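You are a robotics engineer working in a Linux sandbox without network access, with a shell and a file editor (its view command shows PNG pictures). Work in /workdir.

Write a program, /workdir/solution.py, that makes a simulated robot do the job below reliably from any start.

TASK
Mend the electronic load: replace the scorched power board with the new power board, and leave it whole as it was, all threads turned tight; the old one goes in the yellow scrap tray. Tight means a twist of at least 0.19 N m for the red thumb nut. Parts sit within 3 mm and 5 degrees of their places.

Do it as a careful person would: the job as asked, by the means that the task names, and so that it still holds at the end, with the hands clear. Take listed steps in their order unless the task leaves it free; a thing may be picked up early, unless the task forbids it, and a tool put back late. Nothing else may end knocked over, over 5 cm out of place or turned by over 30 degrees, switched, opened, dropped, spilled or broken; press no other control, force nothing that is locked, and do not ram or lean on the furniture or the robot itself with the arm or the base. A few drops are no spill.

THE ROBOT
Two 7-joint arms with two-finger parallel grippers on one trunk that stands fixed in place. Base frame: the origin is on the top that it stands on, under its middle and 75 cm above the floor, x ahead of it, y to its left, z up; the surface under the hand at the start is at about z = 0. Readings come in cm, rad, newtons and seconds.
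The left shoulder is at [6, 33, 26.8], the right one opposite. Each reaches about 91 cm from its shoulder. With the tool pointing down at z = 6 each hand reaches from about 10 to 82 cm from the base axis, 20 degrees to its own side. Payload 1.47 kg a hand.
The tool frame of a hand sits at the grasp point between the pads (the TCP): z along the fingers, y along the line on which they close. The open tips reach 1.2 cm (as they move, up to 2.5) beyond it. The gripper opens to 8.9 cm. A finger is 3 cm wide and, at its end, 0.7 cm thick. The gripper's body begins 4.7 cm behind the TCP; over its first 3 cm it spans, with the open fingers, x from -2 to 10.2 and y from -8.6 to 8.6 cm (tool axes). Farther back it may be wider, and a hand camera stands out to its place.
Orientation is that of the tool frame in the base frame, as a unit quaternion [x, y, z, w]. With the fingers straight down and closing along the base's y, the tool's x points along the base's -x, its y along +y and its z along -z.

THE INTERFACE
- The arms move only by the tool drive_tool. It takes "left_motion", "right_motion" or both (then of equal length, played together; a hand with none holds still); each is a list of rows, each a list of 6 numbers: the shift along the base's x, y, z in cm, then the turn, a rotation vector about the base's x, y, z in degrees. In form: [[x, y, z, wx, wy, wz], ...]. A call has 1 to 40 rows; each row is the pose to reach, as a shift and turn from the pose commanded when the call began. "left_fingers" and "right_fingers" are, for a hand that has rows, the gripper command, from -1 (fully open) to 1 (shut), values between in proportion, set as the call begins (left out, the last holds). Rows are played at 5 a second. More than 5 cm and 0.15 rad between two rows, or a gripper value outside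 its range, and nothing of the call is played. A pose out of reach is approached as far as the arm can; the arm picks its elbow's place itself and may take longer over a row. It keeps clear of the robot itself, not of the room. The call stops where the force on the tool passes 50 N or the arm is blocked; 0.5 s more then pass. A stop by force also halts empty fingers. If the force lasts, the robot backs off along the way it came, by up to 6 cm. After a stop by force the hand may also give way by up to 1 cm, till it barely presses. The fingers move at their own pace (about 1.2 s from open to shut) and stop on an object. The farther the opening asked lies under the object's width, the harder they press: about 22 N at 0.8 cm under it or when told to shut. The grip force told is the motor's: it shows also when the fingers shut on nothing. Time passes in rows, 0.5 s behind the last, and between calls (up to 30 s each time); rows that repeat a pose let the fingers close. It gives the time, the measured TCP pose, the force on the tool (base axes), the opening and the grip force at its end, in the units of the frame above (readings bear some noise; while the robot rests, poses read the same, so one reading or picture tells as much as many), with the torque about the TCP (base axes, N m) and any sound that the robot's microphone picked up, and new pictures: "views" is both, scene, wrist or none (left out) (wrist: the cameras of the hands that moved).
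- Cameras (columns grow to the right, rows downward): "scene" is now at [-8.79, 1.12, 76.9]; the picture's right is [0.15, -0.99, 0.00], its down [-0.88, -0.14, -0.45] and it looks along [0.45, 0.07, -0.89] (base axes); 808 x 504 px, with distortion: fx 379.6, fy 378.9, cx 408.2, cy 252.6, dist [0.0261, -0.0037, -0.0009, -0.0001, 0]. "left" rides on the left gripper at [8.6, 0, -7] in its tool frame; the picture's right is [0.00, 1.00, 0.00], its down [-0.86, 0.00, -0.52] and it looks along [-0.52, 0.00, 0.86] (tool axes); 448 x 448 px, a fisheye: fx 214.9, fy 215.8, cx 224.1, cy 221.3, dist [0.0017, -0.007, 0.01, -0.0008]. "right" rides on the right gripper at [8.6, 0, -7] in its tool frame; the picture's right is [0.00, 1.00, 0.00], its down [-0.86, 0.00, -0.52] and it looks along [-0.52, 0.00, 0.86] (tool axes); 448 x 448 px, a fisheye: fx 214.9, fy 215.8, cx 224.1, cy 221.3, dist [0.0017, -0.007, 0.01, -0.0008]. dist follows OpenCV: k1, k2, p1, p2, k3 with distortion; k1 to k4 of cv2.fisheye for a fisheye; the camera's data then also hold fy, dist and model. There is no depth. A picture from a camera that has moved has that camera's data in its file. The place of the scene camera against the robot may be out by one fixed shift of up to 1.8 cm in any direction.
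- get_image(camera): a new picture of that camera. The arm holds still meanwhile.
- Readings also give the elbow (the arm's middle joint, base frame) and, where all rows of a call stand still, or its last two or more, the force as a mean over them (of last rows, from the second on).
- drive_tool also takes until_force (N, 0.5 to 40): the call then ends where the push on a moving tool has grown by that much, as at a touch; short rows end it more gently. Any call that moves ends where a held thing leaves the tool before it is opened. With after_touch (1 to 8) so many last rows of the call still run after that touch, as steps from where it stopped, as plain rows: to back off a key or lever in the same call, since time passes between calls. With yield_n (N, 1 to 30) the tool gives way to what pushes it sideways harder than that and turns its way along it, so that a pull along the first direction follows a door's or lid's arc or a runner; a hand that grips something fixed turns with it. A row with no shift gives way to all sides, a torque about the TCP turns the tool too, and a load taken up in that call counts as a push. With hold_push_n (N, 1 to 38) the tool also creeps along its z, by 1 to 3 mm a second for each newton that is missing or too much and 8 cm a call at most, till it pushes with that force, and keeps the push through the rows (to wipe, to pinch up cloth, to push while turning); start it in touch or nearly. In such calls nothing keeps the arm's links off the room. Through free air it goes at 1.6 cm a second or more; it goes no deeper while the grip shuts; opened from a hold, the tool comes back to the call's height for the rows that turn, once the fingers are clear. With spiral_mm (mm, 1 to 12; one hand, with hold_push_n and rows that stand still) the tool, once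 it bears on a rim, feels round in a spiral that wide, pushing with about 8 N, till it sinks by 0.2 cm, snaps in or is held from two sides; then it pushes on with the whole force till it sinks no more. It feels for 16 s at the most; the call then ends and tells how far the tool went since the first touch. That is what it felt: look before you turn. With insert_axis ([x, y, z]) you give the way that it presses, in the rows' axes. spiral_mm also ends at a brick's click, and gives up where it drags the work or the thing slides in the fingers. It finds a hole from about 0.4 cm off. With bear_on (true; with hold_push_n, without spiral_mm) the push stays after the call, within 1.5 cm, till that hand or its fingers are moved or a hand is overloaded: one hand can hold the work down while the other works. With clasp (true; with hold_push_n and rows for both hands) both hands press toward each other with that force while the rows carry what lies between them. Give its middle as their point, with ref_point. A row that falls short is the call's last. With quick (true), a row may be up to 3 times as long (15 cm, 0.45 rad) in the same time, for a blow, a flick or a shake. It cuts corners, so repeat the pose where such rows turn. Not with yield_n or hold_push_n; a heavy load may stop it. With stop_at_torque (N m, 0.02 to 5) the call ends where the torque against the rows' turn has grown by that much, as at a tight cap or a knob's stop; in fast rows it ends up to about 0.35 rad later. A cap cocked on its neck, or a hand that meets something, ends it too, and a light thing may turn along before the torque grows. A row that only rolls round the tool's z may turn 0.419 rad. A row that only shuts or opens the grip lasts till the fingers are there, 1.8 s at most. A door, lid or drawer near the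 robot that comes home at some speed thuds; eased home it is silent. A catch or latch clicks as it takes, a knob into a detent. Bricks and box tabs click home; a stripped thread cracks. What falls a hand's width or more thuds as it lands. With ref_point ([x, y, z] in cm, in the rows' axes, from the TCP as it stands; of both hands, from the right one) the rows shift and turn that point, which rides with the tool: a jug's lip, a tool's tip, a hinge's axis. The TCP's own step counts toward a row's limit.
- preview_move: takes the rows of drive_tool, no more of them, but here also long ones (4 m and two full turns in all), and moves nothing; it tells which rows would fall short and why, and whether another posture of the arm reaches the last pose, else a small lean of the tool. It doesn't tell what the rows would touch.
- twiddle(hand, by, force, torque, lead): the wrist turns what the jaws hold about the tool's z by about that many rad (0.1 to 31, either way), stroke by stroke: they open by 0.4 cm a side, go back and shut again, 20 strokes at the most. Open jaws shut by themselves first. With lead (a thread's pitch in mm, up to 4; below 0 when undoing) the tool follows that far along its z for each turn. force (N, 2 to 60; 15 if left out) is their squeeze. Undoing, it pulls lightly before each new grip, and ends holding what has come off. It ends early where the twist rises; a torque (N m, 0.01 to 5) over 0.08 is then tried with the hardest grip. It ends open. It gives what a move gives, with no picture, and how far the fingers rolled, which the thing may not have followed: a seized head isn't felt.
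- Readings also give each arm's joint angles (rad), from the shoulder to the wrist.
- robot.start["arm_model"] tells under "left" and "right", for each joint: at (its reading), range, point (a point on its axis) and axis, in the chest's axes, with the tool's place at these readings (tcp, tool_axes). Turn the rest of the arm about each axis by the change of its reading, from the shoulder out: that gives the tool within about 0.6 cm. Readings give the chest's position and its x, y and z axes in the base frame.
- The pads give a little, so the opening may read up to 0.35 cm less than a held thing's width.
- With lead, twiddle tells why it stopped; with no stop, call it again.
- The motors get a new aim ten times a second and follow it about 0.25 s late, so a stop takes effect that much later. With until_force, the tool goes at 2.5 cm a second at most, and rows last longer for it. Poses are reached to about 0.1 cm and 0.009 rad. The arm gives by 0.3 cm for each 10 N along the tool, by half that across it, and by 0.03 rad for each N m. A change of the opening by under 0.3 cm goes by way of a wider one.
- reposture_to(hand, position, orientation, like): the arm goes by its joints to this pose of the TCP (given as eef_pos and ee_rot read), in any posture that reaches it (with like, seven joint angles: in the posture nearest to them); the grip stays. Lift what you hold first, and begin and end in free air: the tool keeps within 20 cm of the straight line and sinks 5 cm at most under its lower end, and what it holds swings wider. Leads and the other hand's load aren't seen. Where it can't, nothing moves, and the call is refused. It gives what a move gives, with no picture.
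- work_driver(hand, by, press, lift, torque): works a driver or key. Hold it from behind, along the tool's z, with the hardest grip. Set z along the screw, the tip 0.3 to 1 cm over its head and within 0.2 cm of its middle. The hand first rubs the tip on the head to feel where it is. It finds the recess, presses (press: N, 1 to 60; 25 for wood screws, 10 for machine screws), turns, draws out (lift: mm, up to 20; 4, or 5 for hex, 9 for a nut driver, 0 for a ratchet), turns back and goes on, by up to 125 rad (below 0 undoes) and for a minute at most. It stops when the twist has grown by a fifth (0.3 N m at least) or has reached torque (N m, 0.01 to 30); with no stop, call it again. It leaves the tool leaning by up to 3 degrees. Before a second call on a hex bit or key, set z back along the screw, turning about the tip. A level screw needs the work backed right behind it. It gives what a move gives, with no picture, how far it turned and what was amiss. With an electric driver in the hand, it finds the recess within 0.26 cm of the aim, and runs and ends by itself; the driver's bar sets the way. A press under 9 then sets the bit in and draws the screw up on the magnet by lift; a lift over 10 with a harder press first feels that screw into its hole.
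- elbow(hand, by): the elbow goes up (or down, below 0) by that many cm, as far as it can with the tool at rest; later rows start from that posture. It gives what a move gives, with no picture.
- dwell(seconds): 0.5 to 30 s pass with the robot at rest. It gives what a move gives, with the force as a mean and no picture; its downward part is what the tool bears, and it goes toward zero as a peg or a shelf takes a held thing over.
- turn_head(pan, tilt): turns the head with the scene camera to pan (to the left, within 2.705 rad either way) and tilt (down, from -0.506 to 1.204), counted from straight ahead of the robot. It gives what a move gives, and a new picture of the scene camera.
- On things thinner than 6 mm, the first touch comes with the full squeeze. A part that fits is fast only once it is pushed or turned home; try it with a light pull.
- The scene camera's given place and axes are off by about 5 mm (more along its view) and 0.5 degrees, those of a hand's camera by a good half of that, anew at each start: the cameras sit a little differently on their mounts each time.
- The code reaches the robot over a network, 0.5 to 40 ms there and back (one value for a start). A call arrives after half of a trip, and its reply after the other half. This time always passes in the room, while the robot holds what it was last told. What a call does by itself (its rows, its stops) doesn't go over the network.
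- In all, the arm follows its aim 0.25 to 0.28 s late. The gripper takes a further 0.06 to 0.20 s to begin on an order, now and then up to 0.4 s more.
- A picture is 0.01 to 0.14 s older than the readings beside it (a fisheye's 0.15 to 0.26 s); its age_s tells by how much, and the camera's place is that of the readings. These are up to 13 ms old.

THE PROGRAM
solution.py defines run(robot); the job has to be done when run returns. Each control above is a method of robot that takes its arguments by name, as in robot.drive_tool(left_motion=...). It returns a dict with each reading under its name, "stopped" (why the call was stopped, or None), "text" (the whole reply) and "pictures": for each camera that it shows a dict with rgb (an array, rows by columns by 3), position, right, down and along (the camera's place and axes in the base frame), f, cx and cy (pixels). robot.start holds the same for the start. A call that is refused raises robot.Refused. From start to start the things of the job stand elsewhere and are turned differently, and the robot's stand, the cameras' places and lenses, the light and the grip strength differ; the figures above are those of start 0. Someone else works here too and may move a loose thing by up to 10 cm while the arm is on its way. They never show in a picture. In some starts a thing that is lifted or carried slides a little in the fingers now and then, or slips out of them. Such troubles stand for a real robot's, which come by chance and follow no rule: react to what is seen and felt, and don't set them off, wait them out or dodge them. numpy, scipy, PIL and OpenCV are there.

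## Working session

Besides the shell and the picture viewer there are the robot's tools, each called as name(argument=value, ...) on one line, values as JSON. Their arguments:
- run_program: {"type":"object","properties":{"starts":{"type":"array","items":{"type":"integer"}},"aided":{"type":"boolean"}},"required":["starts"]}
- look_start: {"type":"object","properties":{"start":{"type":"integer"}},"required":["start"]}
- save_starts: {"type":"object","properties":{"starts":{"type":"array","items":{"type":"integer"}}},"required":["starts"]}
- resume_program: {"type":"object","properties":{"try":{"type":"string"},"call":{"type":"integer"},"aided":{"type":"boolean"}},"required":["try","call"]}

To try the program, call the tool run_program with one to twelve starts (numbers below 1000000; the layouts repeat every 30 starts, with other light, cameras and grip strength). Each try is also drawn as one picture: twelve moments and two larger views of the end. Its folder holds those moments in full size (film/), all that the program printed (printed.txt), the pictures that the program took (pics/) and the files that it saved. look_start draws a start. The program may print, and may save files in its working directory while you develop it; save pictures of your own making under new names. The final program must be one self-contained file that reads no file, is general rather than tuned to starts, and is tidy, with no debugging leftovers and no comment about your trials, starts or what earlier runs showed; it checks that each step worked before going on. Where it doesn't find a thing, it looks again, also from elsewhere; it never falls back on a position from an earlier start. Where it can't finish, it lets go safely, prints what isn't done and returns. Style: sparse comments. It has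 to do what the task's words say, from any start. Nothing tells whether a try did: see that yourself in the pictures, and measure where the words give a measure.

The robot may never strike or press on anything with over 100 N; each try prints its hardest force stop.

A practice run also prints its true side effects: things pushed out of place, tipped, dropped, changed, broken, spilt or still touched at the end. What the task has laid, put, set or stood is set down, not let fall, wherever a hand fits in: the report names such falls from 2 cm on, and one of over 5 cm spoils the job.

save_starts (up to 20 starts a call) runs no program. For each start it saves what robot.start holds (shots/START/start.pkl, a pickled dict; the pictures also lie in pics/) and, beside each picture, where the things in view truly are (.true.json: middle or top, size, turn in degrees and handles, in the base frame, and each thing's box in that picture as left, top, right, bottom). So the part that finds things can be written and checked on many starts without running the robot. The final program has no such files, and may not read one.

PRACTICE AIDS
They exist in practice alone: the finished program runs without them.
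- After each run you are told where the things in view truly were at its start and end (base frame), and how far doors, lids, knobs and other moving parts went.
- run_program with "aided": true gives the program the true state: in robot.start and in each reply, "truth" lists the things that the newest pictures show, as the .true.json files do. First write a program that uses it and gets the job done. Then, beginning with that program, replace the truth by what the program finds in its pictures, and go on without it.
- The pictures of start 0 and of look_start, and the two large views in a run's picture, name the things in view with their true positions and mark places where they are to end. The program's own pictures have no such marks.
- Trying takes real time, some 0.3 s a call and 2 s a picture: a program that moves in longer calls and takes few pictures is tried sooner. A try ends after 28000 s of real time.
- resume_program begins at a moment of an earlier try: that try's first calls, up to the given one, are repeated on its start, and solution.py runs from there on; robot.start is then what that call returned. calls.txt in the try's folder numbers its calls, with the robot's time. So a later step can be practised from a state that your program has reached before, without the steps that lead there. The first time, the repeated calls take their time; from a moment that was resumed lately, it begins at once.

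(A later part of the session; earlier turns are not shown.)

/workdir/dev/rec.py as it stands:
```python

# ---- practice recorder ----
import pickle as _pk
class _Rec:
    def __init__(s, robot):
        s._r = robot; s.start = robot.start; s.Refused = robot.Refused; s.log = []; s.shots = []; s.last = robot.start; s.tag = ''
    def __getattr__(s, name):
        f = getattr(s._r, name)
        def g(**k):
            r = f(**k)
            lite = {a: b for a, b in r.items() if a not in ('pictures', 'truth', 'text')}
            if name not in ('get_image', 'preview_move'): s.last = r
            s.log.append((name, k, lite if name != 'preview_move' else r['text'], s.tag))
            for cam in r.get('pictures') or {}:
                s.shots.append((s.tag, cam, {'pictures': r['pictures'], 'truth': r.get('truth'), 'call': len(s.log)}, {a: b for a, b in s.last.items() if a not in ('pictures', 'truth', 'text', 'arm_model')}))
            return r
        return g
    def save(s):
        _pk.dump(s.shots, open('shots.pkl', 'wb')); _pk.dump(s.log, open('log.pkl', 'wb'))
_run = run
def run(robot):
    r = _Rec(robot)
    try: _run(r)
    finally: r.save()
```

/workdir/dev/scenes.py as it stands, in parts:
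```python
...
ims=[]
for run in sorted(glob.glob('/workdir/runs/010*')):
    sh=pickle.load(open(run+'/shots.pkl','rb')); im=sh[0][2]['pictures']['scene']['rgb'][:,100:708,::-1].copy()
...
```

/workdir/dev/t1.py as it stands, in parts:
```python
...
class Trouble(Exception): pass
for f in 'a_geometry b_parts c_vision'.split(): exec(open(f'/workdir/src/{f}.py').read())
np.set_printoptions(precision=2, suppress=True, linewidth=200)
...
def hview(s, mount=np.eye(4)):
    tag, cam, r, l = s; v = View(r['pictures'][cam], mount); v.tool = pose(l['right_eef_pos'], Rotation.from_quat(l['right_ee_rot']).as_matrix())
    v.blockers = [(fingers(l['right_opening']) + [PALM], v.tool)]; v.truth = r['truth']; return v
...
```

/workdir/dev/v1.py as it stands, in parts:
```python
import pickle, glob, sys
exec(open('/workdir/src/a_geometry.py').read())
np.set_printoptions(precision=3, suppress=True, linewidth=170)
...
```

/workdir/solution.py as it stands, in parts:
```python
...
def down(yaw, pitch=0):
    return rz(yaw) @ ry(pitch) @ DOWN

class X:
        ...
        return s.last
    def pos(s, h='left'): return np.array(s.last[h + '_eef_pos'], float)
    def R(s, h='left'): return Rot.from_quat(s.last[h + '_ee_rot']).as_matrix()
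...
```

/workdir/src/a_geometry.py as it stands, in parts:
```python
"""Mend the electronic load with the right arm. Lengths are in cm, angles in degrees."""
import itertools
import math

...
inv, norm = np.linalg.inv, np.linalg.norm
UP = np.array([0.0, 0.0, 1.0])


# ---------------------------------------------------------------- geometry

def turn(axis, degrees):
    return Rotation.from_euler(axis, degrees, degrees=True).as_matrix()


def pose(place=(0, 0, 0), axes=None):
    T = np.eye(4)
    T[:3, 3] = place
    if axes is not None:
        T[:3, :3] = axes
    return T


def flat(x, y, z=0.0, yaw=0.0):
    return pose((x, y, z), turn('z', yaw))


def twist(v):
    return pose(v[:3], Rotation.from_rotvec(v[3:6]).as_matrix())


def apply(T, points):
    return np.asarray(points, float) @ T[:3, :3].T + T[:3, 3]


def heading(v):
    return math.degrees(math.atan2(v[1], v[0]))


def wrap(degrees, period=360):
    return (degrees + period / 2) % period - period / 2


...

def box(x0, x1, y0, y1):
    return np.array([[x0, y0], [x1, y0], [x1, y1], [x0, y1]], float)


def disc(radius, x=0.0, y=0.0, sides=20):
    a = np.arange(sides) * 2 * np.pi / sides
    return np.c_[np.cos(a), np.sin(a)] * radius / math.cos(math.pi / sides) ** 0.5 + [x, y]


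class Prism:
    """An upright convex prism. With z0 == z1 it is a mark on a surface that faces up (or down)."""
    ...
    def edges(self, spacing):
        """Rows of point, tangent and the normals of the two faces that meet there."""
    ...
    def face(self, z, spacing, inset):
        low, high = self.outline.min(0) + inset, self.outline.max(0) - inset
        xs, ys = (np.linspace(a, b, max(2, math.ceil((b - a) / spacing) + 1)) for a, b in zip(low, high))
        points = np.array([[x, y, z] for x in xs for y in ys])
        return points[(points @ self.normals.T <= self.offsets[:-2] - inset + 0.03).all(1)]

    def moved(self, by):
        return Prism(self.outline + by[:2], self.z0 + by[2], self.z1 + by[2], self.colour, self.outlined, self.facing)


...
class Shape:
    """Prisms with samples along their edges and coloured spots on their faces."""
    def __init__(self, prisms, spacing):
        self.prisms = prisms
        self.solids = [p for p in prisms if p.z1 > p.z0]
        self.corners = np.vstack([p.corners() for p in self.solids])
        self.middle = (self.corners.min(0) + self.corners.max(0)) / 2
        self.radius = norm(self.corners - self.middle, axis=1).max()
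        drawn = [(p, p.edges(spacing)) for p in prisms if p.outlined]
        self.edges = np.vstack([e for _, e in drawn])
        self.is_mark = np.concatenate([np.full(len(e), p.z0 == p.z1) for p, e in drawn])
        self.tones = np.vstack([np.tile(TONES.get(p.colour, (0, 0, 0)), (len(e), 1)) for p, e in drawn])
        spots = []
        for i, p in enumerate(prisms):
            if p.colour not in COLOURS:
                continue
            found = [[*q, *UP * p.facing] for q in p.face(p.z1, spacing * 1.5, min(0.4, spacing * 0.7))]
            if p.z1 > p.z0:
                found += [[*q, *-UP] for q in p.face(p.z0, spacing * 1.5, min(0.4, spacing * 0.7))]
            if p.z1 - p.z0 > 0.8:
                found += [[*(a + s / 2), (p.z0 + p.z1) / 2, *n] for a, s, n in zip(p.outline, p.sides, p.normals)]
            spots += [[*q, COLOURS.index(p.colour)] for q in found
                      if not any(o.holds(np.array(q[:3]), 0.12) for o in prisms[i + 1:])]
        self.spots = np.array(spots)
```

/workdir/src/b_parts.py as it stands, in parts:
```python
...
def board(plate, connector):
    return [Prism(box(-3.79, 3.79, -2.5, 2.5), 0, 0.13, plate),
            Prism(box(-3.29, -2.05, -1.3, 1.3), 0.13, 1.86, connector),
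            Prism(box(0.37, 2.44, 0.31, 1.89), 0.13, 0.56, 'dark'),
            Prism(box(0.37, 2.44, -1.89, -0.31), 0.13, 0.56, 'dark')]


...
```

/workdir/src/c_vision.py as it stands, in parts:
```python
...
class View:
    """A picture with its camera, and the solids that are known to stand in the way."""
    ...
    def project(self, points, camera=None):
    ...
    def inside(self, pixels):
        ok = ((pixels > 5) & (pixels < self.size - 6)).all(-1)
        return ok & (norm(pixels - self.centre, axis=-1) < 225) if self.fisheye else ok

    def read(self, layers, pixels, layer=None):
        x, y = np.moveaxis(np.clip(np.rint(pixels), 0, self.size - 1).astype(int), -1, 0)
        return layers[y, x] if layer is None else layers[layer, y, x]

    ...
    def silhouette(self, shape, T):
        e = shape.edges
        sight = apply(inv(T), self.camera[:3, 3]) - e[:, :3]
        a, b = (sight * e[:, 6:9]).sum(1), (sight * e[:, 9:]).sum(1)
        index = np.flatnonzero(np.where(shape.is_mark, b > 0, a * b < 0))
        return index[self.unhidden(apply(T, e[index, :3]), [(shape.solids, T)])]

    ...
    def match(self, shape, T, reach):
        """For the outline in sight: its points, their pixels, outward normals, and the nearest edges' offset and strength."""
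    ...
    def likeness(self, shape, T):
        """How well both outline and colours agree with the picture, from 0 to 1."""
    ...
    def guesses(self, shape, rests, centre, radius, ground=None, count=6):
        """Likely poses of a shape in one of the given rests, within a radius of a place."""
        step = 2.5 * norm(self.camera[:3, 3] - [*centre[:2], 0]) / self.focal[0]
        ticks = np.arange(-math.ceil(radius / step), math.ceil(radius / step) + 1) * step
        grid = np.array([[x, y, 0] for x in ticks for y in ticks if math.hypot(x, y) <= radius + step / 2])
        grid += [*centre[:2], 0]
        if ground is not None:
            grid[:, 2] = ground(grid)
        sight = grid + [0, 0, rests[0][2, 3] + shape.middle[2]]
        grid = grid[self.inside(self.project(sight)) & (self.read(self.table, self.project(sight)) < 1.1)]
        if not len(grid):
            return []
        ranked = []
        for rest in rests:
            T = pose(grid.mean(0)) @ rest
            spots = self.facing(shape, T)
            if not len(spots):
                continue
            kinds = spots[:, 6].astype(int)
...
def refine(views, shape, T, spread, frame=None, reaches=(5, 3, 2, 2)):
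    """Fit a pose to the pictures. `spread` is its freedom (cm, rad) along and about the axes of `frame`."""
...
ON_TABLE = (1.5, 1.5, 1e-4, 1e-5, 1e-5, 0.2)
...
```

```bash
cd /workdir && cat > dev/t3.py <<'EOF'
exec(open('/workdir/dev/t1.py').read().split("if __name__")[0])
cal = pickle.load(open('/workdir/dev/dims.pkl', 'rb'))[1]
sh = pickle.load(open('/workdir/runs/007_start26/shots.pkl', 'rb'))
mount = twist(cal['007_start26'])
S = {'nut': Shape(NUT, 0.2), 'fan': Shape(FAN, 0.35), 'sink': Shape(SINK, 0.35), 'spacer': Shape(SPACER, 0.15), 'new': Shape(board('green', 'yellow'), 0.3), 'scorched': Shape(board('dark', 'dark'), 0.3)}
load = Shape(LOAD, 0.4)
load2 = Shape(LOAD[:2] + [Prism(disc(0.37, x, y, 12), 5.3, STUD_TOP) for x, y in STUDS], 0.4)
def truths(v):
    out = []
    for t in v.truth:
        for k in S:
            if k in t['name'] and 'centre' in t: out.append((k, flat(*t['centre'][:2], t['foot_top_z'][0], t['yaw'] + 90)))
    return out
L = flat(36, 19)
def draw(v, items, name):
    im = np.ascontiguousarray(v.rgb[..., ::-1]); im = cv2.resize((255*(im/255.)**0.7).astype(np.uint8), None, fx=2, fy=2, interpolation=cv2.INTER_CUBIC)
    for shape, T in items:
        m = v.match(shape, T, 2)
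        if m is None: continue
        for p, o, s in zip(m[1], m[3], m[4]): cv2.circle(im, tuple(np.rint(p*2+0.5).astype(int)), 1, (0, 255, 0) if s > 5 and abs(o) < 1 else (0, 0, 255), -1)
    return im
if __name__ == '__main__':
  for i, s in enumerate(sh):
    tag = s[0]
    if s[1] != 'right' or tag.split()[0] not in ('pre', 'above', 'lift', 'laid', 'fitted', 'carried', 'held'): continue
    v = hview(s, mount); v.rgb = s[2]['pictures']['right']['rgb']; tr = truths(v); kind = tag.split()[1]; base = list(v.blockers)
    cands = [(norm(T[:2, 3] - v.tool[:2, 3]), j) for j, (k, T) in enumerate(tr) if k == kind]
    o = '%2d %-16s' % (i, tag)
    if cands and min(cands)[0] < 4:
        j = min(cands)[1]; T0 = tr[j][1]
        v.blockers = base + [(S[k].solids, T) for n, (k, T) in enumerate(tr) if n != j] + [(load.solids, L)]
        held = tag.split()[0] in ('above', 'lift', 'carried', 'held')
        if held: T = refine([v], S[kind], T0, (0.3, 0.02, 0.3, 0.003, 0.1, 0.01), frame=v.tool @ pose((0, 0, 2)))
        else: T = refine([v], S[kind], T0, ON_TABLE)
        e = Rotation.from_matrix(T[:3, :3] @ T0[:3, :3].T).as_rotvec(degrees=True)
        o += ' like %.2f (%.2f) d %s rot %s' % (v.likeness(S[kind], T), v.likeness(S[kind], T0), (T[:3, 3] - T0[:3, 3]) * 10, e.round(1))
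    if norm(v.tool[:2, 3] - L[:2, 3]) < 9:
        v.blockers = base + [(S[k].solids, T) for n, (k, T) in enumerate(tr)]
        for sh_ in (load, load2):
            T = refine([v], sh_, L, ON_TABLE)
            o += ' | %.2f %s %.1f' % (v.likeness(sh_, T), ((T[:2, 3] - L[:2, 3]) * 10).round(1), heading(T[:, 0]))
    print(o)
EOF
python3 dev/t3.py
```

```text
 4 pre nut          like 0.90 (0.65) d [ 0.26 -0.69  0.  ] rot [ 0.  -0.   3.4] | 0.76 [ 0.5 -0.4] 0.1 | 0.76 [ 0.5 -0.4] 0.1
 6 held nut         like 0.47 (0.26) d [ 0.85 -0.58 -1.71] rot [-0.   3.2  0. ] | 0.89 [-0.  -0.9] -0.2 | 0.89 [-0.1 -0.9] -0.2
 7 carried nut      like 0.47 (0.28) d [ 1.54 -0.54 -1.7 ] rot [0.  1.7 0.1]
 8 laid nut         like 0.91 (0.35) d [ 0.54 -1.17  0.  ] rot [-0.   0.   1.1]
 9 pre nut          like 0.74 (0.49) d [ 0.28 -0.82 -0.  ] rot [ 0. -0.  5.] | 0.88 [ 0.6 -0.6] -0.2 | 0.89 [ 0.6 -0.7] -0.3
11 held nut         like 0.68 (0.38) d [ 0.37 -0.5  -0.98] rot [ 0.   3.6 -0. ] | 0.84 [ 0.2 -1.4] -0.7 | 0.85 [-0.  -1.1] -0.3
12 carried nut      like 0.71 (0.27) d [ 0.92 -0.47  0.04] rot [0.  1.8 0. ]
13 laid nut         like 0.93 (0.40) d [ 1.02 -0.77  0.  ] rot [-0.  0. -2.]
14 pre fan          like 0.69 (0.45) d [ 0.18 -1.05  0.  ] rot [-0.  0.  0.] | 0.91 [-0.  -1.3] -0.5 | 0.90 [-0.1 -1.2] -0.3
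16 lift fan         like 0.69 (0.56) d [ 0.42 -0.52 -0.02] rot [-0.   0.2 -0. ] | 0.90 [ 0.1 -1.5] -0.5 | 0.90 [ 0.1 -1.5] -0.5
17 carried fan      like 0.57 (0.32) d [-0.09 -0.96 -0.11] rot [-0.1  0.2 -0.1]
18 laid fan         like 0.60 (0.41) d [ 0.2  -1.01  0.  ] rot [-0. -0. -0.]
19 pre spacer       like 0.55 (0.38) d [ 0.46 -0.99  0.  ] rot [-0.  -0.  -4.7] | 0.65 [ 0.7 -0.7] 0.5 | 0.67 [ 0.7 -0.7] 0.5
21 lift spacer      like 0.29 (0.22) d [0.18 2.03 3.41] rot [-2.3 -0.   0. ] | 0.72 [ 0.5 -0.6] 0.3 | 0.72 [ 0.5 -0.5] 0.3
22 carried spacer   like 0.34 (0.20) d [ 0.97 -0.49 -0.7 ] rot [ 0.  -2.4 -0. ]
23 laid spacer      like 0.84 (0.73) d [-0.1  -0.49  0.  ] rot [-0.  -0.  -1.4]
24 pre spacer       like 0.70 (0.52) d [ 0.32 -0.97 -0.  ] rot [-0.  -0.   0.1] | 0.89 [ 0.5 -0.6] -0.1 | 0.85 [ 0.5 -0.6] -0.0
26 lift spacer      like 0.22 (0.20) d [-0.17  0.11  0.19] rot [-1.2  0.  -0. ] | 0.84 [ 0.5 -0.5] -0.1 | 0.81 [ 0.5 -0.5] -0.1
27 carried spacer   like 0.41 (0.26) d [ 1.4  -0.65 -0.62] rot [ 0.1 -2.2  0.1]
28 laid spacer      like 0.84 (0.70) d [ 0.12 -0.57  0.  ] rot [-0.  -0.  -0.2]
29 pre sink         like 0.47 (0.34) d [ 0.88 -0.41  0.  ] rot [0.  0.  0.9] | 0.89 [ 0.3 -1. ] -0.3 | 0.85 [ 0.3 -0.9] -0.2
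31 lift sink        like 0.62 (0.39) d [ 0.24 -0.48  0.52] rot [-0.1 -0.1 -0.2] | 0.91 [-0.1 -1.2] -0.2 | 0.87 [-0.2 -1.1] -0.1
32 carried sink     like 0.52 (0.42) d [-0.13 -0.6   0.54] rot [ 0.1 -0.4 -0.4]
33 laid sink        like 0.47 (0.30) d [ 0.15 -1.08  0.  ] rot [-0.  -0.  -0.1]
37 pre scorched     like 0.47 (0.35) d [-0.04 -1.78  0.  ] rot [ 0.  -0.  -0.6] | 0.82 [ 0.9 -0.8] 0.3 | 0.83 [ 0.9 -0.8] 0.3
39 lift scorched    like 0.55 (0.27) d [ 1.5  -0.3   0.73] rot [-0.  -0.1 -0.2] | 0.79 [ 0.9 -1. ] 0.3 | 0.79 [ 0.8 -1. ] 0.2
40 carried scorched like 0.74 (0.67) d [ 0.76 -0.44 -0.84] rot [-0.1 -0.7 -0. ]
41 laid scorched    like 0.81 (0.71) d [ 0.09 -0.61 -0.  ] rot [-0.  0.  0.]
47 pre new          like 0.78 (0.76) d [ 0.14 -0.15 -0.  ] rot [-0.   0.  -0.5]
49 lift new         like 0.69 (0.44) d [-2.6  -2.28 -3.21] rot [-0.7  1.2  0.8]
50 above new        like 0.78 (0.71) d [ 0.63 -0.37 -0.2 ] rot [ 0.  -0.9 -0.1] | 0.70 [ 0.4 -1.3] -0.6 | 0.70 [ 0.4 -1.3] -0.6
52 fitted new       like 0.80 (0.56) d [ 0.74 -0.81  0.  ] rot [-0.  -0.  -0.2] | 0.91 [ 0.6 -1. ] 0.1 | 0.89 [ 0.6 -1. ] 0.1
53 pre sink         like 0.43 (0.32) d [ 0.55 -0.91  0.  ] rot [-0.   0.  -0.3]
55 lift sink        like 0.56 (0.18) d [ 0.5  -0.68  0.63] rot [-0.1 -0.3 -0.1]
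56 above sink       | 0.92 [-0.2 -1. ] -0.2 | 0.87 [-0.2 -0.9] -0.1
58 fitted sink      | 0.88 [ 0.2 -0.9] -0.1 | 0.84 [ 0.2 -0.8] -0.0
59 pre spacer       like 0.80 (0.77) d [-0.11 -0.19 -0.  ] rot [-0.  -0.  -2.8]
61 lift spacer      like 0.39 (0.20) d [ 1.58 -0.63 -0.66] rot [ 0. -2. -0.]
62 above spacer     like 0.30 (0.26) d [0.1  1.43 1.13] rot [ 0.2 -0.   0. ] | 0.81 [ 0.5 -0.8] -0.0 | 0.84 [ 0.6 -0.7] -0.0
64 fitted spacer    like 0.66 (0.65) d [ 0.11 -0.39  0.  ] rot [-0.   0.   1.2] | 0.86 [ 0.5 -0.6] -0.0 | 0.86 [ 0.5 -0.5] -0.0
65 pre spacer       like 0.81 (0.66) d [ 0.09 -0.59 -0.  ] rot [ 0.  -0.   1.9]
67 lift spacer      like 0.38 (0.33) d [ 0.1  -0.17  0.23] rot [ 0.1 -2.   0. ]
68 above spacer     like 0.23 (0.15) d [0.29 1.32 1.86] rot [ 0.6 -0.   0. ] | 0.87 [ 0.7 -0.7] -0.0 | 0.87 [ 0.6 -0.6] -0.1
70 fitted spacer    like 0.78 (0.45) d [ 0.84 -0.56  0.  ] rot [-0.   0.  -3.7] | 0.86 [ 0.8 -0.6] 0.0 | 0.85 [ 0.9 -0.6] 0.0
71 pre fan          like 0.55 (0.34) d [ 0.84 -0.92  0.  ] rot [-0.  -0.   0.1]
73 lift fan         like 0.69 (0.59) d [ 0.3  -0.23  0.22] rot [-0.   0.1 -0.1]
74 above fan        like 0.74 (0.52) d [ 0.58 -0.17  0.31] rot [ 0.1 -0.2 -0.3] | 0.93 [ 0.3 -1.4] -0.4 | 0.93 [ 0.3 -1.4] -0.4
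76 fitted fan       like 0.65 (0.63) d [ 0.21 -0.43  0.  ] rot [-0.   0.  -0.1] | 0.93 [ 0.1 -1.4] -0.5 | 0.89 [ 0.1 -1.3] -0.4
77 pre nut          like 0.91 (0.34) d [ 0.43 -1.32  0.  ] rot [ 0.   0.  -4.2]
79 lift nut         like 0.65 (0.53) d [ 0.55 -0.23 -1.03] rot [ 0.   1.9 -0. ]
80 above nut        like 0.67 (0.40) d [ 0.1  -0.62  0.04] rot [-2.4  1.7  0. ] | 0.93 [ 0.8 -0.8] -0.0 | 0.93 [ 0.8 -0.8] -0.0
87 pre nut          like 0.93 (0.53) d [ 0.8  -0.63  0.  ] rot [-0.   0.   0.4]
89 lift nut         like 0.72 (0.46) d [ 0.88 -0.3  -0.71] rot [ 0.  2. -0.]
90 above nut        like 0.58 (0.37) d [-0.3  -1.37  0.96] rot [-1.1  0.8  0. ] | 0.85 [ 0.8 -1.3] -0.0 | 0.84 [ 0.8 -1.3] -0.0
```

```bash
cd /workdir && cat > dev/t4.py <<'EOF'
exec(open('/workdir/dev/t3.py').read().split("if __name__ == '__main__':\n  for i")[0])
ims = []
for i in map(int, sys.argv[1:]):
    s = sh[i]; v = hview(s, mount); v.rgb = s[2]['pictures']['right']['rgb']; tr = truths(v); base = list(v.blockers)
    v.blockers = base + [(S[k].solids, T) for n, (k, T) in enumerate(tr)]
    im = draw(v, [(load2, flat(36.05, 18.93))], '')
    ims.append(im[130:700, 150:750])
while len(ims) % 3: ims.append(ims[0] * 0)
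cv2.imwrite('/workdir/v/a.png', np.vstack([np.hstack(ims[i:i + 3]) for i in range(0, len(ims), 3)]))
EOF
python3 dev/t4.py 74 62 80 50 58 52
```

```text
(no output)
```

View /workdir/v/a.png

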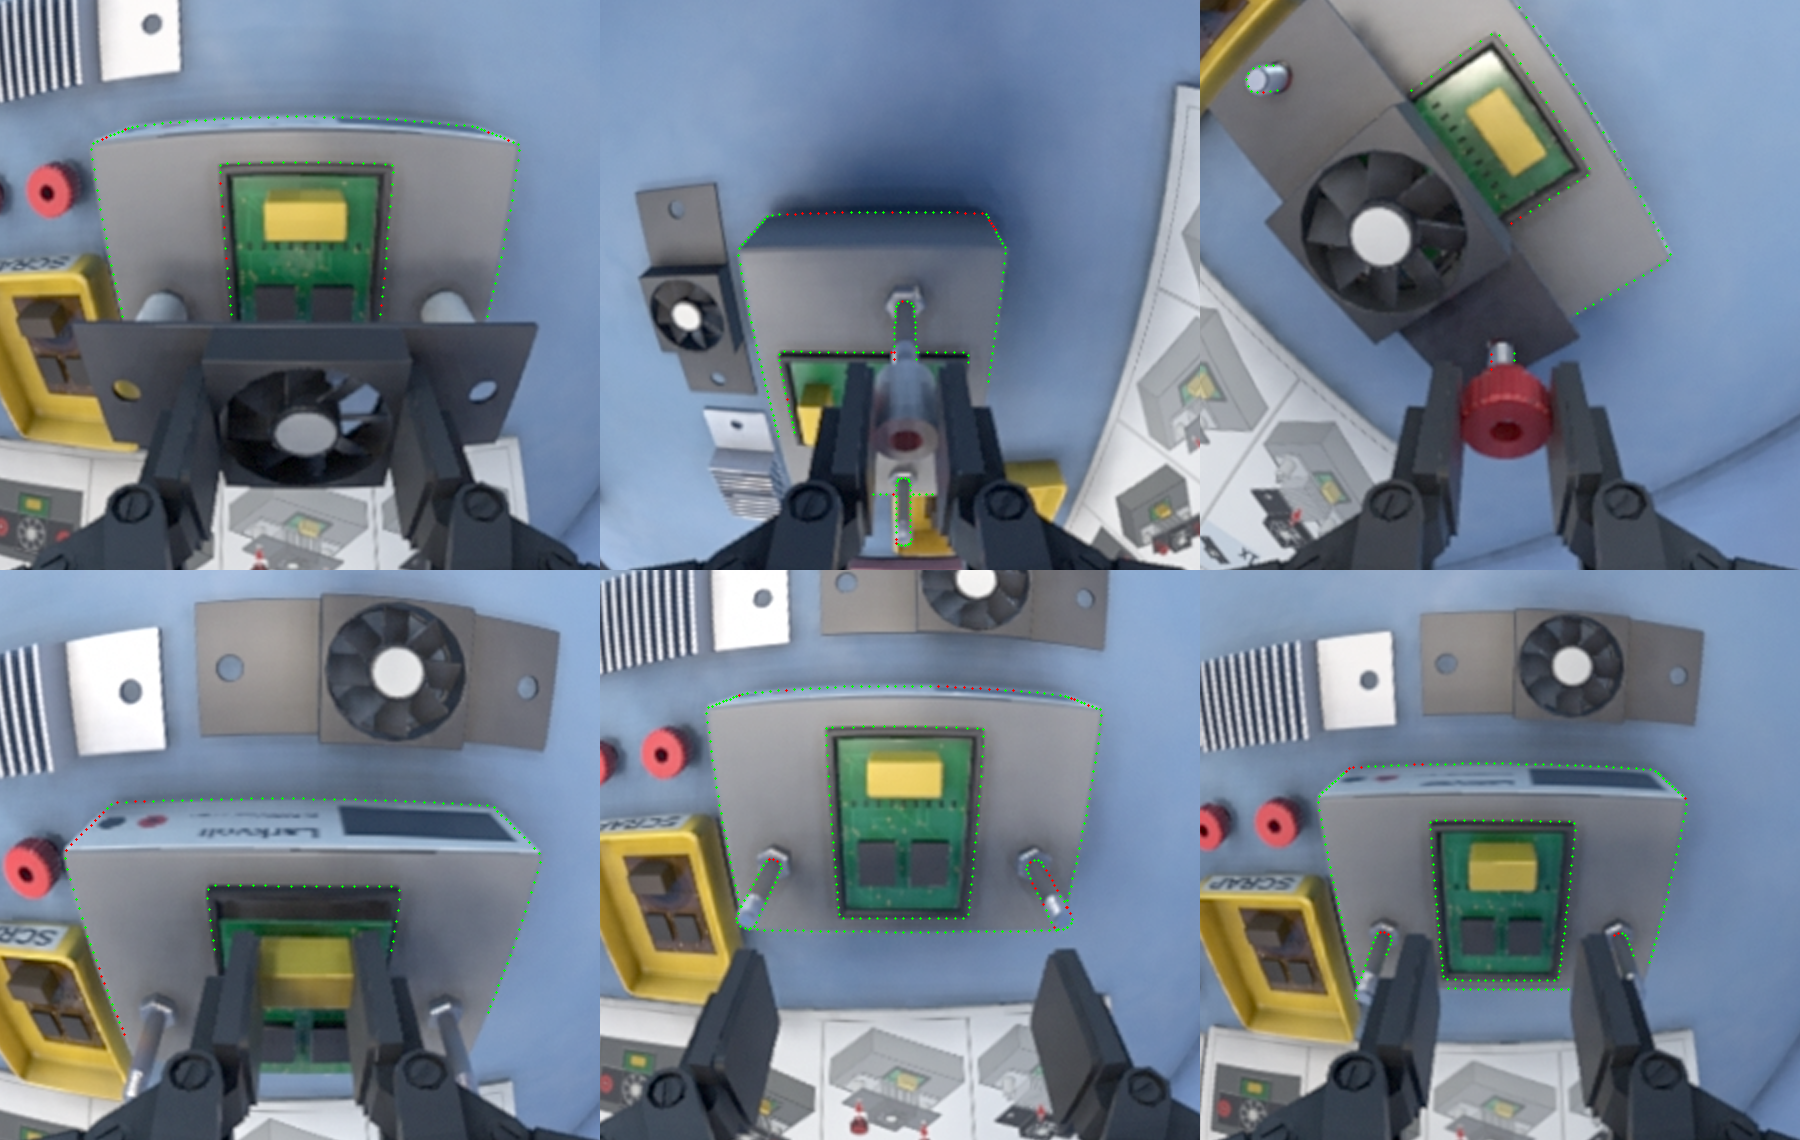

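```bash
cd /workdir && cat > dev/t5.py <<'EOF'
exec(open('/workdir/dev/t1.py').read().split("if __name__")[0])
cal = pickle.load(open('/workdir/dev/dims.pkl', 'rb'))[1]
seated = [(Shape(ps, 1).solids, np.array(o)) for ps, o in ((SINK, (1.4, 0, 5.2)), (FAN, (1.4, 0, 8.1)), (NUT, (1.4, 5.6, 8.4)), (NUT, (1.4, -5.6, 8.4)))]
body = Prism(box(-5.39, 5.39, -7.89, 7.89), 0, 4.54, 'grey', outlined=False)
variants = {'now': Shape(LOAD, 0.4),
  'top': Shape([body, Prism(body.outline, 4.54, 4.54)] + LOAD[1:], 0.4),
  'top+': Shape([body, Prism(box(-5.43, 5.43, -7.93, 7.93), 4.54, 4.54)] + LOAD[1:], 0.4),
  'frame fine': Shape([body, Prism(body.outline, 4.54, 4.54), LOAD[1], Prism(LOAD[1].outline * 1.0001, 4.6, 5.03, 'black')] + LOAD[2:], 0.4),
  }
class G(View):
    def silhouette(self, shape, T):
        index = View.silhouette(self, shape, T); e = shape.edges[index]
        sight = apply(inv(T), self.camera[:3, 3]) - e[:, :3]
        c = (sight * e[:, 6:9]).sum(1) / norm(sight, axis=1)
        return index[~((e[:, 2] < 0.01) & (c < 0.25))]
variants['graze'] = variants['now']
res = {k: [] for k in variants}
for run in sorted(glob.glob('/workdir/runs/008*')):
    sh = pickle.load(open(run + '/shots.pkl', 'rb')); m = twist(cal[run.split('/')[-1]])
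    tr = {t['name']: t for t in sh[2][2]['truth']}; c = np.array(tr['cooling fan']['centre'][:2]) - [1.4, 0]; L = flat(*c)
    for k, shape in variants.items():
        out = []
        for i in range(2, 10):
            v = hview(sh[i], m); v.blockers += [(s, L @ pose(o)) for s, o in seated]
            if k == 'graze': v.__class__ = G
            T = refine([v], shape, L, ON_TABLE)
            out.append([*(apply(T, [1.4, 0, 0]) - apply(L, [1.4, 0, 0]))[:2] * 10, heading(T[:, 0])])
        out = np.array(out); out[:, :2] -= np.median(out[:, :2], 0); res[k].append(out)
for k, r in res.items():
    r = np.array(r); print(k, 'rms', np.sqrt((r ** 2).mean((0, 1))), 'max', abs(r).max((0, 1))); print(r.mean(0).T)
EOF
python3 dev/t5.py
```

```text
now rms [0.37 0.33 0.27] max [2.48 1.02 0.82]
[[ 0.01  0.01  0.01 -0.04  0.04  0.01  0.02  0.09]
 [-0.15  0.16  0.02 -0.19 -0.25  0.18  0.3   0.19]
 [-0.35  0.    0.03  0.08 -0.07 -0.11 -0.13  0.15]]
top rms [0.3  0.31 0.2 ] max [0.88 0.97 0.5 ]
[[-0.08  0.08 -0.03  0.03  0.15  0.43 -0.21  0.04]
 [ 0.03  0.13 -0.03 -0.23 -0.34  0.23  0.16  0.15]
 [-0.06  0.   -0.09  0.07 -0.19 -0.06 -0.05  0.11]]
top+ rms [0.29 0.31 0.22] max [0.86 1.11 0.76]
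[[ 0.03 -0.07 -0.01 -0.14  0.23  0.37 -0.12  0.02]
 [-0.    0.06 -0.06 -0.09 -0.13  0.07  0.38  0.17]
 [-0.06 -0.06 -0.17  0.02 -0.22 -0.09 -0.07  0.06]]
frame fine rms [0.24 0.27 0.2 ] max [0.75 0.94 0.52]
[[-0.03  0.03 -0.02  0.02  0.12  0.23 -0.16  0.01]
 [ 0.01  0.16 -0.04 -0.13 -0.28  0.18  0.13  0.11]
 [-0.06 -0.01 -0.08  0.06 -0.21 -0.11 -0.03  0.08]]
graze rms [0.23 0.31 0.22] max [0.75 1.04 0.55]
[[ 0.07  0.01 -0.   -0.05  0.06  0.01 -0.07  0.02]
 [-0.05  0.1  -0.04 -0.25 -0.29  0.1   0.22  0.15]
 [-0.11  0.    0.02  0.08 -0.07 -0.16  0.18  0.15]]
```

```bash
cd /workdir && python3 - <<'EOF'
import re
a = open('src/a_geometry.py').read()
a = a.replace("import itertools\n", "")
a = a.replace('''UP = np.array([0.0, 0.0, 1.0])

''', '''UP = np.array([0.0, 0.0, 1.0])
DOWN = np.diag([-1.0, 1.0, -1.0])


class Trouble(Exception):
    """A step did not work."""


class Lost(Trouble):
    """The held part has left the fingers."""

''')
a = a.replace('''def twist(v):''', '''def raised(T, by):
    return pose(UP * by) @ T


def twist(v):''')
a = a.replace('''def box(x0''', '''def rotvec(axes):
    return Rotation.from_matrix(axes).as_rotvec(degrees=True)


def box(x0''')
a = a.replace('''        self.tones = np.vstack(''', '''        self.is_foot = np.concatenate([(e[:, 11] < 0) & (p.z1 - p.z0 > 2.5) for p, e in drawn])
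        self.tones = np.vstack(''')
open('src/a_geometry.py', 'w').write(a)
c = open('src/c_vision.py').read()
c = c.replace('''        index = np.flatnonzero(np.where(shape.is_mark, b > 0, a * b < 0))
''', '''        grazing = shape.is_foot & (a < 0.25 * norm(sight, axis=1))
        index = np.flatnonzero(np.where(shape.is_mark, b > 0, a * b < 0) & ~grazing)
''')
c = c.replace('''        grid = grid[self.inside(self.project(sight)) & (self.read(self.table, self.project(sight)) < 1.1)]
''', '''        grid = grid[self.inside(self.project(sight))]
''')
open('src/c_vision.py', 'w').write(c)
EOF
cat > src/b_parts.py <<'EOF'


# ---------------------------------------------------------------- the things
# The load's frame has x from its front to its back and z up from the table.

STUDS = ((1.4, 5.6), (1.4, -5.6))
STUD_TOP, FRAME_TOP, TRAY_FLOOR = 9.2, 5.03, 0.4
THREAD_PITCH = 0.125
TIGHT = 0.26


def holes(z, facing=1):
    return [Prism(disc(0.45, 0, y, 10), z, z, facing=facing) for _, y in STUDS]


def walls(x, y, thick, z0, z1):
    sides = (-x, x, y - thick, y), (-x, x, -y, thick - y), (x - thick, x, -y, y), (-x, thick - x, -y, y)
    return [Prism(box(*side), z0, z1) for side in sides]


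def board(plate, connector):
    return [Prism(box(-3.79, 3.79, -2.5, 2.5), 0, 0.13, plate),
            Prism(box(-3.29, -2.05, -1.3, 1.3), 0.13, 1.86, connector),
            Prism(box(0.37, 2.44, 0.31, 1.89), 0.13, 0.56, 'dark'),
            Prism(box(0.37, 2.44, -1.89, -0.31), 0.13, 0.56, 'dark')]


LOAD = [Prism(box(-5.39, 5.39, -7.89, 7.89), 0, 4.54, 'grey'),
        Prism(box(-4.24, 4.24, -2.94, 2.94), 4.6, FRAME_TOP, 'black'),
        *[Prism(disc(0.37, x, y, 12), 4.6, STUD_TOP, outlined=False) for x, y in STUDS]]
TRAY = [Prism(box(-6.2, 6.2, -4.7, 4.7), 0, 2.8, 'yellow')]
SINK = [Prism(box(-2.27, 2.27, -6.78, 6.78), 0, 0.49, 'metal'),
        Prism(box(-2.3, 2.3, -3.07, 3.07), 0.49, 2.6, 'metal'), *holes(0.49), *holes(0, -1)]
SPACER = [Prism(disc(0.9, sides=24), 0, 2.4, 'metal'),
          Prism(disc(0.9, sides=24), 2.4, 2.4, 'white'), Prism(disc(0.42, sides=12), 2.4, 2.4, 'black'),
          Prism(disc(0.9, sides=24), 0, 0, 'white', facing=-1), Prism(disc(0.42, sides=12), 0, 0, 'black', facing=-1)]
FAN = [Prism(box(-2.47, 2.47, -6.78, 6.78), 0, 0.28, 'grey'), Prism(box(-2.48, 2.48, -2.48, 2.48), 0.28, 1.78, 'dark'),
       Prism(disc(2.32, sides=28), 1.78, 1.78, 'black'), Prism(disc(0.82), 1.76, 1.76, 'white'),
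       *holes(0.28), *holes(0, -1)]
NUT = [Prism(disc(0.76), 0, 0.83, 'red'), Prism(disc(1.255, sides=28), 0.83, 1.94, 'red'),
       Prism(disc(0.41, sides=10), 1.94, 1.94), Prism(disc(0.41, sides=10), 0, 0, facing=-1)]


def tip_reach(opening):
    return 2.53 - 1.28 * (opening / 8.87) ** 2.9


def fingers(opening):
    tip, half = tip_reach(opening), opening / 2
    steps = ((1.55, half - 0.05, half + 0.85, tip + 0.05), (1.6, half + 0.5, half + 1.5, tip - 1.2),
             (1.7, half + 0.2, half + 2.6, tip - 3.1), (1.7, 1, 8.8, tip - 4.8))
    return [Prism(box(-x, x, *sorted((side * y0, side * y1))), -6, z) for x, y0, y1, z in steps for side in (1, -1)]


PALM = Prism(box(-3, 4.2, -7, 7), -14, -4.6)
HOUSING = [Prism(box(-2.2, 10.4, -3, 3), -9, -4.7), Prism(box(-4, 10.4, -4, 4), -20, -9), Prism(disc(6), -30, -15)]


def undersides(prisms):
    """Points on the ends of the hand's prisms that point down."""
    return np.vstack([p.face(p.z1, 0.8 if p.z1 > -2 else 1.5, 0) for p in prisms])


class Thing:
    """`period` is the turn after which it looks the same, 0 if it is round; `sure` the likeness that tells it."""

    def __init__(self, name, prisms, spacing, period, sure, solids=None):
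        self.name, self.period, self.sure = name, period, sure
        self.shape = Shape(prisms, spacing)
        self.solids = solids or self.shape.solids
        self.pose = None
        self.seated = False

    def middle(self):
        return apply(self.pose, self.shape.middle)

    def rests(self):
        return [flat(0, 0, 0, a) for a in np.arange(0, self.period or 1, min(12, 70 / self.shape.radius))]

    def alike(self, T, like):
        """The pose that looks the same as T and is turned most nearly as `like` is."""
        offset = heading((T[:3, :3].T @ like[:3, 0]))
        return T @ flat(0, 0, 0, offset - wrap(offset, self.period) if self.period else offset)

    def apart(self, A, B):
        return norm(apply(A, self.shape.corners) - apply(self.alike(B, A), self.shape.corners), axis=1).max()


class Part(Thing):
    """`pinch` is where the fingertips go, `widths` what they then hold at each turn of the hand, `rim` what it passes."""

    def __init__(self, name, prisms, spacing, period, sure, seat, rim, pinch, widths, slack):
        super().__init__(name, prisms, spacing, period, sure)
        self.seat, self.depth = pose(seat), rim - seat[2]
        self.pinch, self.widths, self.slack = np.array(pinch), widths, slack
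        self.points = np.vstack([p.face(z, 1.0, 0) for p in self.solids for z in (p.z0, p.z1)] + [self.shape.corners])

    def grasp(self, spin, lean):
        """The tool's pose in the part's frame."""
        tips = self.pinch + UP * 1.2 * abs(math.sin(math.radians(lean)))
        return pose(tips, turn('z', spin) @ turn('y', lean) @ DOWN) @ pose(-UP * tip_reach(self.width(spin)))

    def width(self, spin):
        return self.widths[spin if self.period else 0]


def make_board(name, plate, connector, sure):
    return Part(name, board(plate, connector), 0.3, 360, sure, (0, 0, 4.6), FRAME_TOP, (-2.67, 0, 0.66),
                {0: 2.61, -90: 1.25, 180: 2.61, 90: 1.25}, 1.4)


def make_plate(name, prisms, z, tips, width, slack, sure):
    return Part(name, prisms, 0.35, 180, sure, (1.4, 0, z), STUD_TOP, (0, 0, tips), {0: width, 180: width}, slack)


def make_pair(name, prisms, z, tips, width, slack, sure):
    return [Part(f'{side} {name}', prisms, 0.17, 0, sure, (x, y, z), STUD_TOP, (0, 0, tips), {0: width}, slack)
            for side, (x, y) in zip(('left', 'right'), STUDS)]
EOF
cat > src/d_arm.py <<'EOF'


# ---------------------------------------------------------------- the arm

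LEFT_FOLDED = (-1.6, -0.08, 1.8, 0.65, 0.0, 2.2, 2.7)
YAW_RANGE = 158


def line(A, B, step):
    count = max(1, math.ceil(norm(B[:3, 3] - A[:3, 3]) / step))
    return [pose(A[:3, 3] + (B[:3, 3] - A[:3, 3]) * (i + 1) / count, B[:3, :3]) for i in range(count)]


def rows_from(start, poses):
    return [[*map(float, T[:3, 3] - start[:3, 3]), *map(float, rotvec(T[:3, :3] @ start[:3, :3].T))] for T in poses]


class Arm:
    """The right arm. `aim` is the pose last commanded, `tool` the measured one."""

    def __init__(self, robot):
        self.robot, self.reply = robot, robot.start
        self.shoulder = np.add(robot.start['arm_model']['right']['point'][0], robot.start['chest position'])
        self.aim = self.tool
        self.holding = None

    def hand(self, side):
        return pose(self.reply[f'{side}_eef_pos'], Rotation.from_quat(self.reply[f'{side}_ee_rot']).as_matrix())

    @property
    def tool(self):
        return self.hand('right')

    @property
    def opening(self):
        return self.reply['right_opening']

    def call(self, name, **arguments):
        self.reply = getattr(self.robot, name)(**arguments)
        return self.reply['stopped']

    def picture(self, camera):
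        return self.robot.get_image(camera=camera)['pictures'][camera]

    def fold_left(self):
        """Put the left arm up, out of the way of the right one and of the head's view."""
        for place in (self.hand('left')[:3, 3] * [1, 1, 0] + UP * 40, (38, 25, 44)):
            start = self.hand('left')
            rows = rows_from(start, line(start, pose(place, start[:3, :3]), 3))
            if self.call('drive_tool', left_motion=rows, until_force=15):
                raise Trouble('the left hand met something')
        model, T = self.robot.start['arm_model']['left'], pose(self.robot.start['chest position'])
        for point, axis, at, angle in zip(model['point'], model['axis'], model['at'], LEFT_FOLDED):
            T = T @ twist(np.r_[point, np.array(axis) / norm(axis) * (angle - at)]) @ pose(-np.array(point))
        T = T @ pose(model['tcp'], np.transpose(model['tool_axes']))
        self.call('reposture_to', hand='left', position=T[:3, 3].tolist(), like=list(LEFT_FOLDED),
                  orientation=Rotation.from_matrix(T[:3, :3]).as_quat().tolist())
        if norm(self.hand('left')[:3, 3] - T[:3, 3]) > 5:
            raise Trouble('the left arm did not fold')

    def middle_yaw(self, T):
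        """The yaw at which the last joint stands in the middle of its range."""
        return heading(T[:3, 3] - 15 * T[:3, 2] - self.shoulder) - 180

    def attitude(self, T):
        """The yaw, counted as the last joint has to turn, and the lean as a rotation vector."""
        *_, z, w = Rotation.from_matrix(T[:3, :3] @ DOWN).as_quat()
        yaw = self.middle_yaw(T) + wrap(2 * math.degrees(math.atan2(z, w)) - self.middle_yaw(T))
        return yaw, rotvec(turn('z', -yaw) @ T[:3, :3] @ DOWN)

    def between(self, A, B, step, degrees=8):
        (yaw0, lean0), (yaw1, lean1) = self.attitude(A), self.attitude(B)
        count = math.ceil(max(norm(B[:3, 3] - A[:3, 3]) / step, math.hypot(yaw1 - yaw0, norm(lean1 - lean0)) / degrees, 1))
        return [pose(A[:3, 3] + t * (B[:3, 3] - A[:3, 3]), turn('z', yaw0 + t * (yaw1 - yaw0))
                     @ Rotation.from_rotvec(lean0 + t * (lean1 - lean0), degrees=True).as_matrix() @ DOWN)
                for t in np.arange(1, count + 1) / count]

    def short_rows(self, poses):
        """The numbers, from 1, of the poses that the arm would not reach if it went through them."""
        try:
            text = self.robot.preview_move(right_motion=rows_from(self.aim, poses))['text']
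        except self.robot.Refused:
            return set(range(1, len(poses) + 1))
        if 'fall short' not in text:
            return set()
        return {int(n) for n in re.findall(r'\d+', text.split('(')[0])}

    def play(self, poses, **options):
        """Go through the poses; tells why it stopped early, if it did."""
        while poses:
            start, count = self.aim, 0
            swept = np.cumsum([norm(rotvec(B[:3, :3] @ A[:3, :3].T)) for A, B in zip([start] + poses, poses[:40])])
            count = max(1, int((swept < 176).sum()))
            stopped = self.call('drive_tool', right_motion=rows_from(start, poses[:count]), **options)
            self.aim, poses = poses[count - 1], poses[count:]
            if stopped and 'on the row' in stopped:
                way = self.aim[:3, 3] - start[:3, 3]
                self.aim = pose(self.aim[:3, 3] + way * (way @ (self.tool - self.aim)[:3, 3]) / (way @ way), self.aim[:3, :3])
            elif stopped:
                self.aim = self.tool
            if self.holding and (self.opening < self.holding - 0.7 or stopped and 'left the tool' in stopped):
                self.holding = None
                raise Lost('it slipped out of the fingers')
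            if stopped:
                return stopped
        return None

    def go(self, poses, **options):
        """Move through free air and come to rest."""
        stopped = self.play(poses + poses[-1:] * 2, **options)
        error = np.r_[(self.tool - self.aim)[:3, 3], np.radians(rotvec(self.tool[:3, :3] @ self.aim[:3, :3].T))]
        note('go', self.aim[:3, 3], round(self.attitude(self.aim)[0]), 'err', error[:3] * 10, np.degrees(error[3:]), stopped)  #dev
        if stopped or norm(error[:3]) > 0.5 or norm(error[3:]) > 0.04:
            self.aim = self.tool
            raise Trouble('the hand did not get where it was sent')
        # Stops leave the robot's own aim a little unknown; the readings bring it back.
        self.aim = pose(self.aim[:3, 3] + error[:3] / 4, twist(error / 4)[:3, :3] @ self.aim[:3, :3])

    def rise(self, by, force, step=0.3):
        """Go up, or down, until the force has grown; tells whether it did."""
        return bool(self.play(line(self.aim, raised(self.aim, by), step), until_force=force))

    def grip(self, opening):
        self.holding = None
        self.play([self.aim], right_fingers=gripper_command(opening))

    def feel(self, count=4):
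        """Force and torque on the tool at rest."""
        readings = []
        for _ in range(count):
            self.call('dwell', seconds=0.5)
            readings.append([*self.reply.get('right_mean force', self.reply['right_wrist_force']), *self.reply['right_ft_torque']])
        note('feel', np.array(readings)[:, 5], np.mean(readings, 0))  #dev
        return np.mean(readings, 0)


def gripper_command(opening):
    return float(np.clip(1 - opening / 4.44, -1, 1))
EOF
sed -i 's/^import math$/import math\nimport re/' src/a_geometry.py
cat > src/e_bench.py <<'EOF'


# ---------------------------------------------------------------- the bench

CELL, CORNER, CELLS = 0.25, np.array([-20.0, -50.0]), (440, 480)
CLUTTER, TALL = 5.2, 30.0


def cells(points):
    index = np.rint((np.asarray(points)[..., :2] - CORNER) / CELL).astype(int)
    return tuple(np.moveaxis(np.clip(index, 0, np.array(CELLS) - 1), -1, 0))


def footprint(points):
    mask = np.zeros(CELLS, np.uint8)
    cv2.fillConvexPoly(mask, cv2.convexHull(np.int32(np.transpose(cells(points)[::-1]))), 1)
    return mask > 0


def grown(heights, by):
    size = 2 * round(by / CELL) + 1
    return cv2.dilate(heights, cv2.getStructuringElement(cv2.MORPH_ELLIPSE, (size, size)))


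class Bench:
    """What the head sees of the table: where it is bare, and how high the other things on it may be."""

    def __init__(self, view, things, limbs):
        self.grid = np.dstack([*(np.indices(CELLS) * CELL + CORNER[:, None, None]), np.zeros(CELLS)])
        known, robot = np.zeros((2, *view.table.shape), np.uint8)
        for thing in things:
            for solid in thing.solids:
                hull = cv2.convexHull(np.int32(view.project(apply(thing.pose, solid.corners()))))
                cv2.fillConvexPoly(known, hull, 1)
        known = cv2.dilate(known, np.ones((11, 11)))
        for point in np.vstack([np.linspace(a, b, 30) for a, b in limbs]):
            depth = (point - view.camera[:3, 3]) @ view.camera[:3, 2]
            if depth > 10:
                cv2.circle(robot, np.int32(view.project(point)).tolist(), int(9 * view.focal[0] / depth), 1, -1)
        pixels = view.project(self.grid)
        bare = (view.read(view.table, pixels) > 0.5) & view.inside(pixels)
        other = np.uint8(~bare & (view.read(known, pixels) == 0))
        other = cv2.morphologyEx(other, cv2.MORPH_OPEN, np.ones((5, 5)))
        other = cv2.morphologyEx(other, cv2.MORPH_CLOSE, np.ones((9, 9)))
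        self.bare = (other == 0) & (view.read(known, pixels) == 0)
        self.fixed = np.float32(other) * CLUTTER

        # Large pale sheets are leaflets, which stand and lean back.
        pale = np.uint8((view.read(view.pale, pixels) > 0.5) & view.inside(pixels) & (view.read(known | robot, pixels) == 0))
        count, labels, stats, _ = cv2.connectedComponentsWithStats(cv2.morphologyEx(pale, cv2.MORPH_OPEN, np.ones((3, 3))))
        for label in range(1, count):
            if stats[label, cv2.CC_STAT_AREA] * CELL ** 2 > 120:
                sheet = footprint(self.grid[labels == label])
                inward = cv2.distanceTransform(np.uint8(sheet), cv2.DIST_L2, 5) * CELL
                self.fixed = np.maximum(self.fixed, np.float32(sheet) * np.minimum(TALL, 4 * inward + 3))
                self.bare &= ~sheet

    def heights(self, things):
        heights = self.fixed.copy()
        for thing in things:
            for solid in thing.solids:
                corners = apply(thing.pose, solid.corners())
                np.maximum(heights, corners[:, 2].max(), out=heights, where=footprint(corners))
        return heights


def sunk(heights, points):
    """How far the points would have to rise to be clear."""
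    return (heights[cells(points)] - points[..., 2]).max(-1)
EOF
cat > dev/build.py <<'EOF'
import sys, glob, re
dev = len(sys.argv) > 1 and sys.argv[1] == 'dev'
text = ''.join(open(f).read() for f in sorted(glob.glob('/workdir/src/*.py')))
if dev: text += open('/workdir/dev/rec.py').read() + ''.join(open('/workdir/dev/' + f).read() for f in sys.argv[2:])
else: text = ''.join(l for l in text.splitlines(True) if not l.rstrip().endswith('#dev'))
open('/workdir/solution.py', 'w').write(text)
compile(text, 'solution.py', 'exec'); print(len(text.splitlines()), 'lines')
EOF
cat > dev/t6.py <<'EOF'
import pickle, glob, sys, time
def note(*a): pass
for f in 'a_geometry b_parts c_vision d_arm e_bench'.split(): exec(open(f'/workdir/src/{f}.py').read())
whole = Thing('w', LOAD + [p.moved(np.array(o)) for ps, o in ((SINK[:2], (1.4, 0, 5.2)), (FAN[:4], (1.4, 0, 8.1)), (NUT[:3], (1.4, 5.6, 8.4)), (NUT[:3], (1.4, -5.6, 8.4))) for p in ps], 0.6, 360, 0.5)
things = [whole, Thing('t', TRAY, 0.8, 180, .4), make_board('n', 'green', 'yellow', .5)]
ims = []
for run in sorted(glob.glob('/workdir/runs/010*')) + ['/workdir/runs/008_start173', '/workdir/runs/008_start207']:
    sh = pickle.load(open(run + '/shots.pkl', 'rb')); v = View(sh[0][2]['pictures']['scene']); l = sh[0][3]
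    for t in things:
        t.pose = max((refine([v], t.shape, T, ON_TABLE) for T in v.guesses(t.shape, t.rests(), (26, 14), 32)), key=lambda T: v.likeness(t.shape, T))
    limbs = [((0, 0, 0), (0, 0, 30))]
    for side, y in (('left', 33), ('right', -33)):
        T = pose(l[side + '_eef_pos'], Rotation.from_quat(l[side + '_ee_rot']).as_matrix())
        ch = [(6, y, 0), (6, y, 26.8), l[side + '_elbow'], apply(T, (0, 0, -24)), T[:3, 3]]; limbs += list(zip(ch, ch[1:]))
    t0 = time.time(); b = Bench(v, things, limbs); h = b.heights(things); print(time.time() - t0)
    im = cv2.applyColorMap(np.uint8(np.sqrt(h / 30) * 255), cv2.COLORMAP_JET); im[b.bare & (h == 0)] = 255
    im = np.ascontiguousarray(im[::-1, ::-1]); cv2.putText(im, run[-8:], (5, 15), 0, 0.5, (0, 0, 0), 1); ims.append(im)
cv2.imwrite('/workdir/v/a.png', np.vstack([np.hstack(ims[i:i + 4]) for i in (0, 4)]))
EOF
python3 dev/t6.py
```

```text
0.09918832778930664
0.08766365051269531
0.10436701774597168
0.16470122337341309
0.13803911209106445
0.17770743370056152
0.17438006401062012
0.15980792045593262
```

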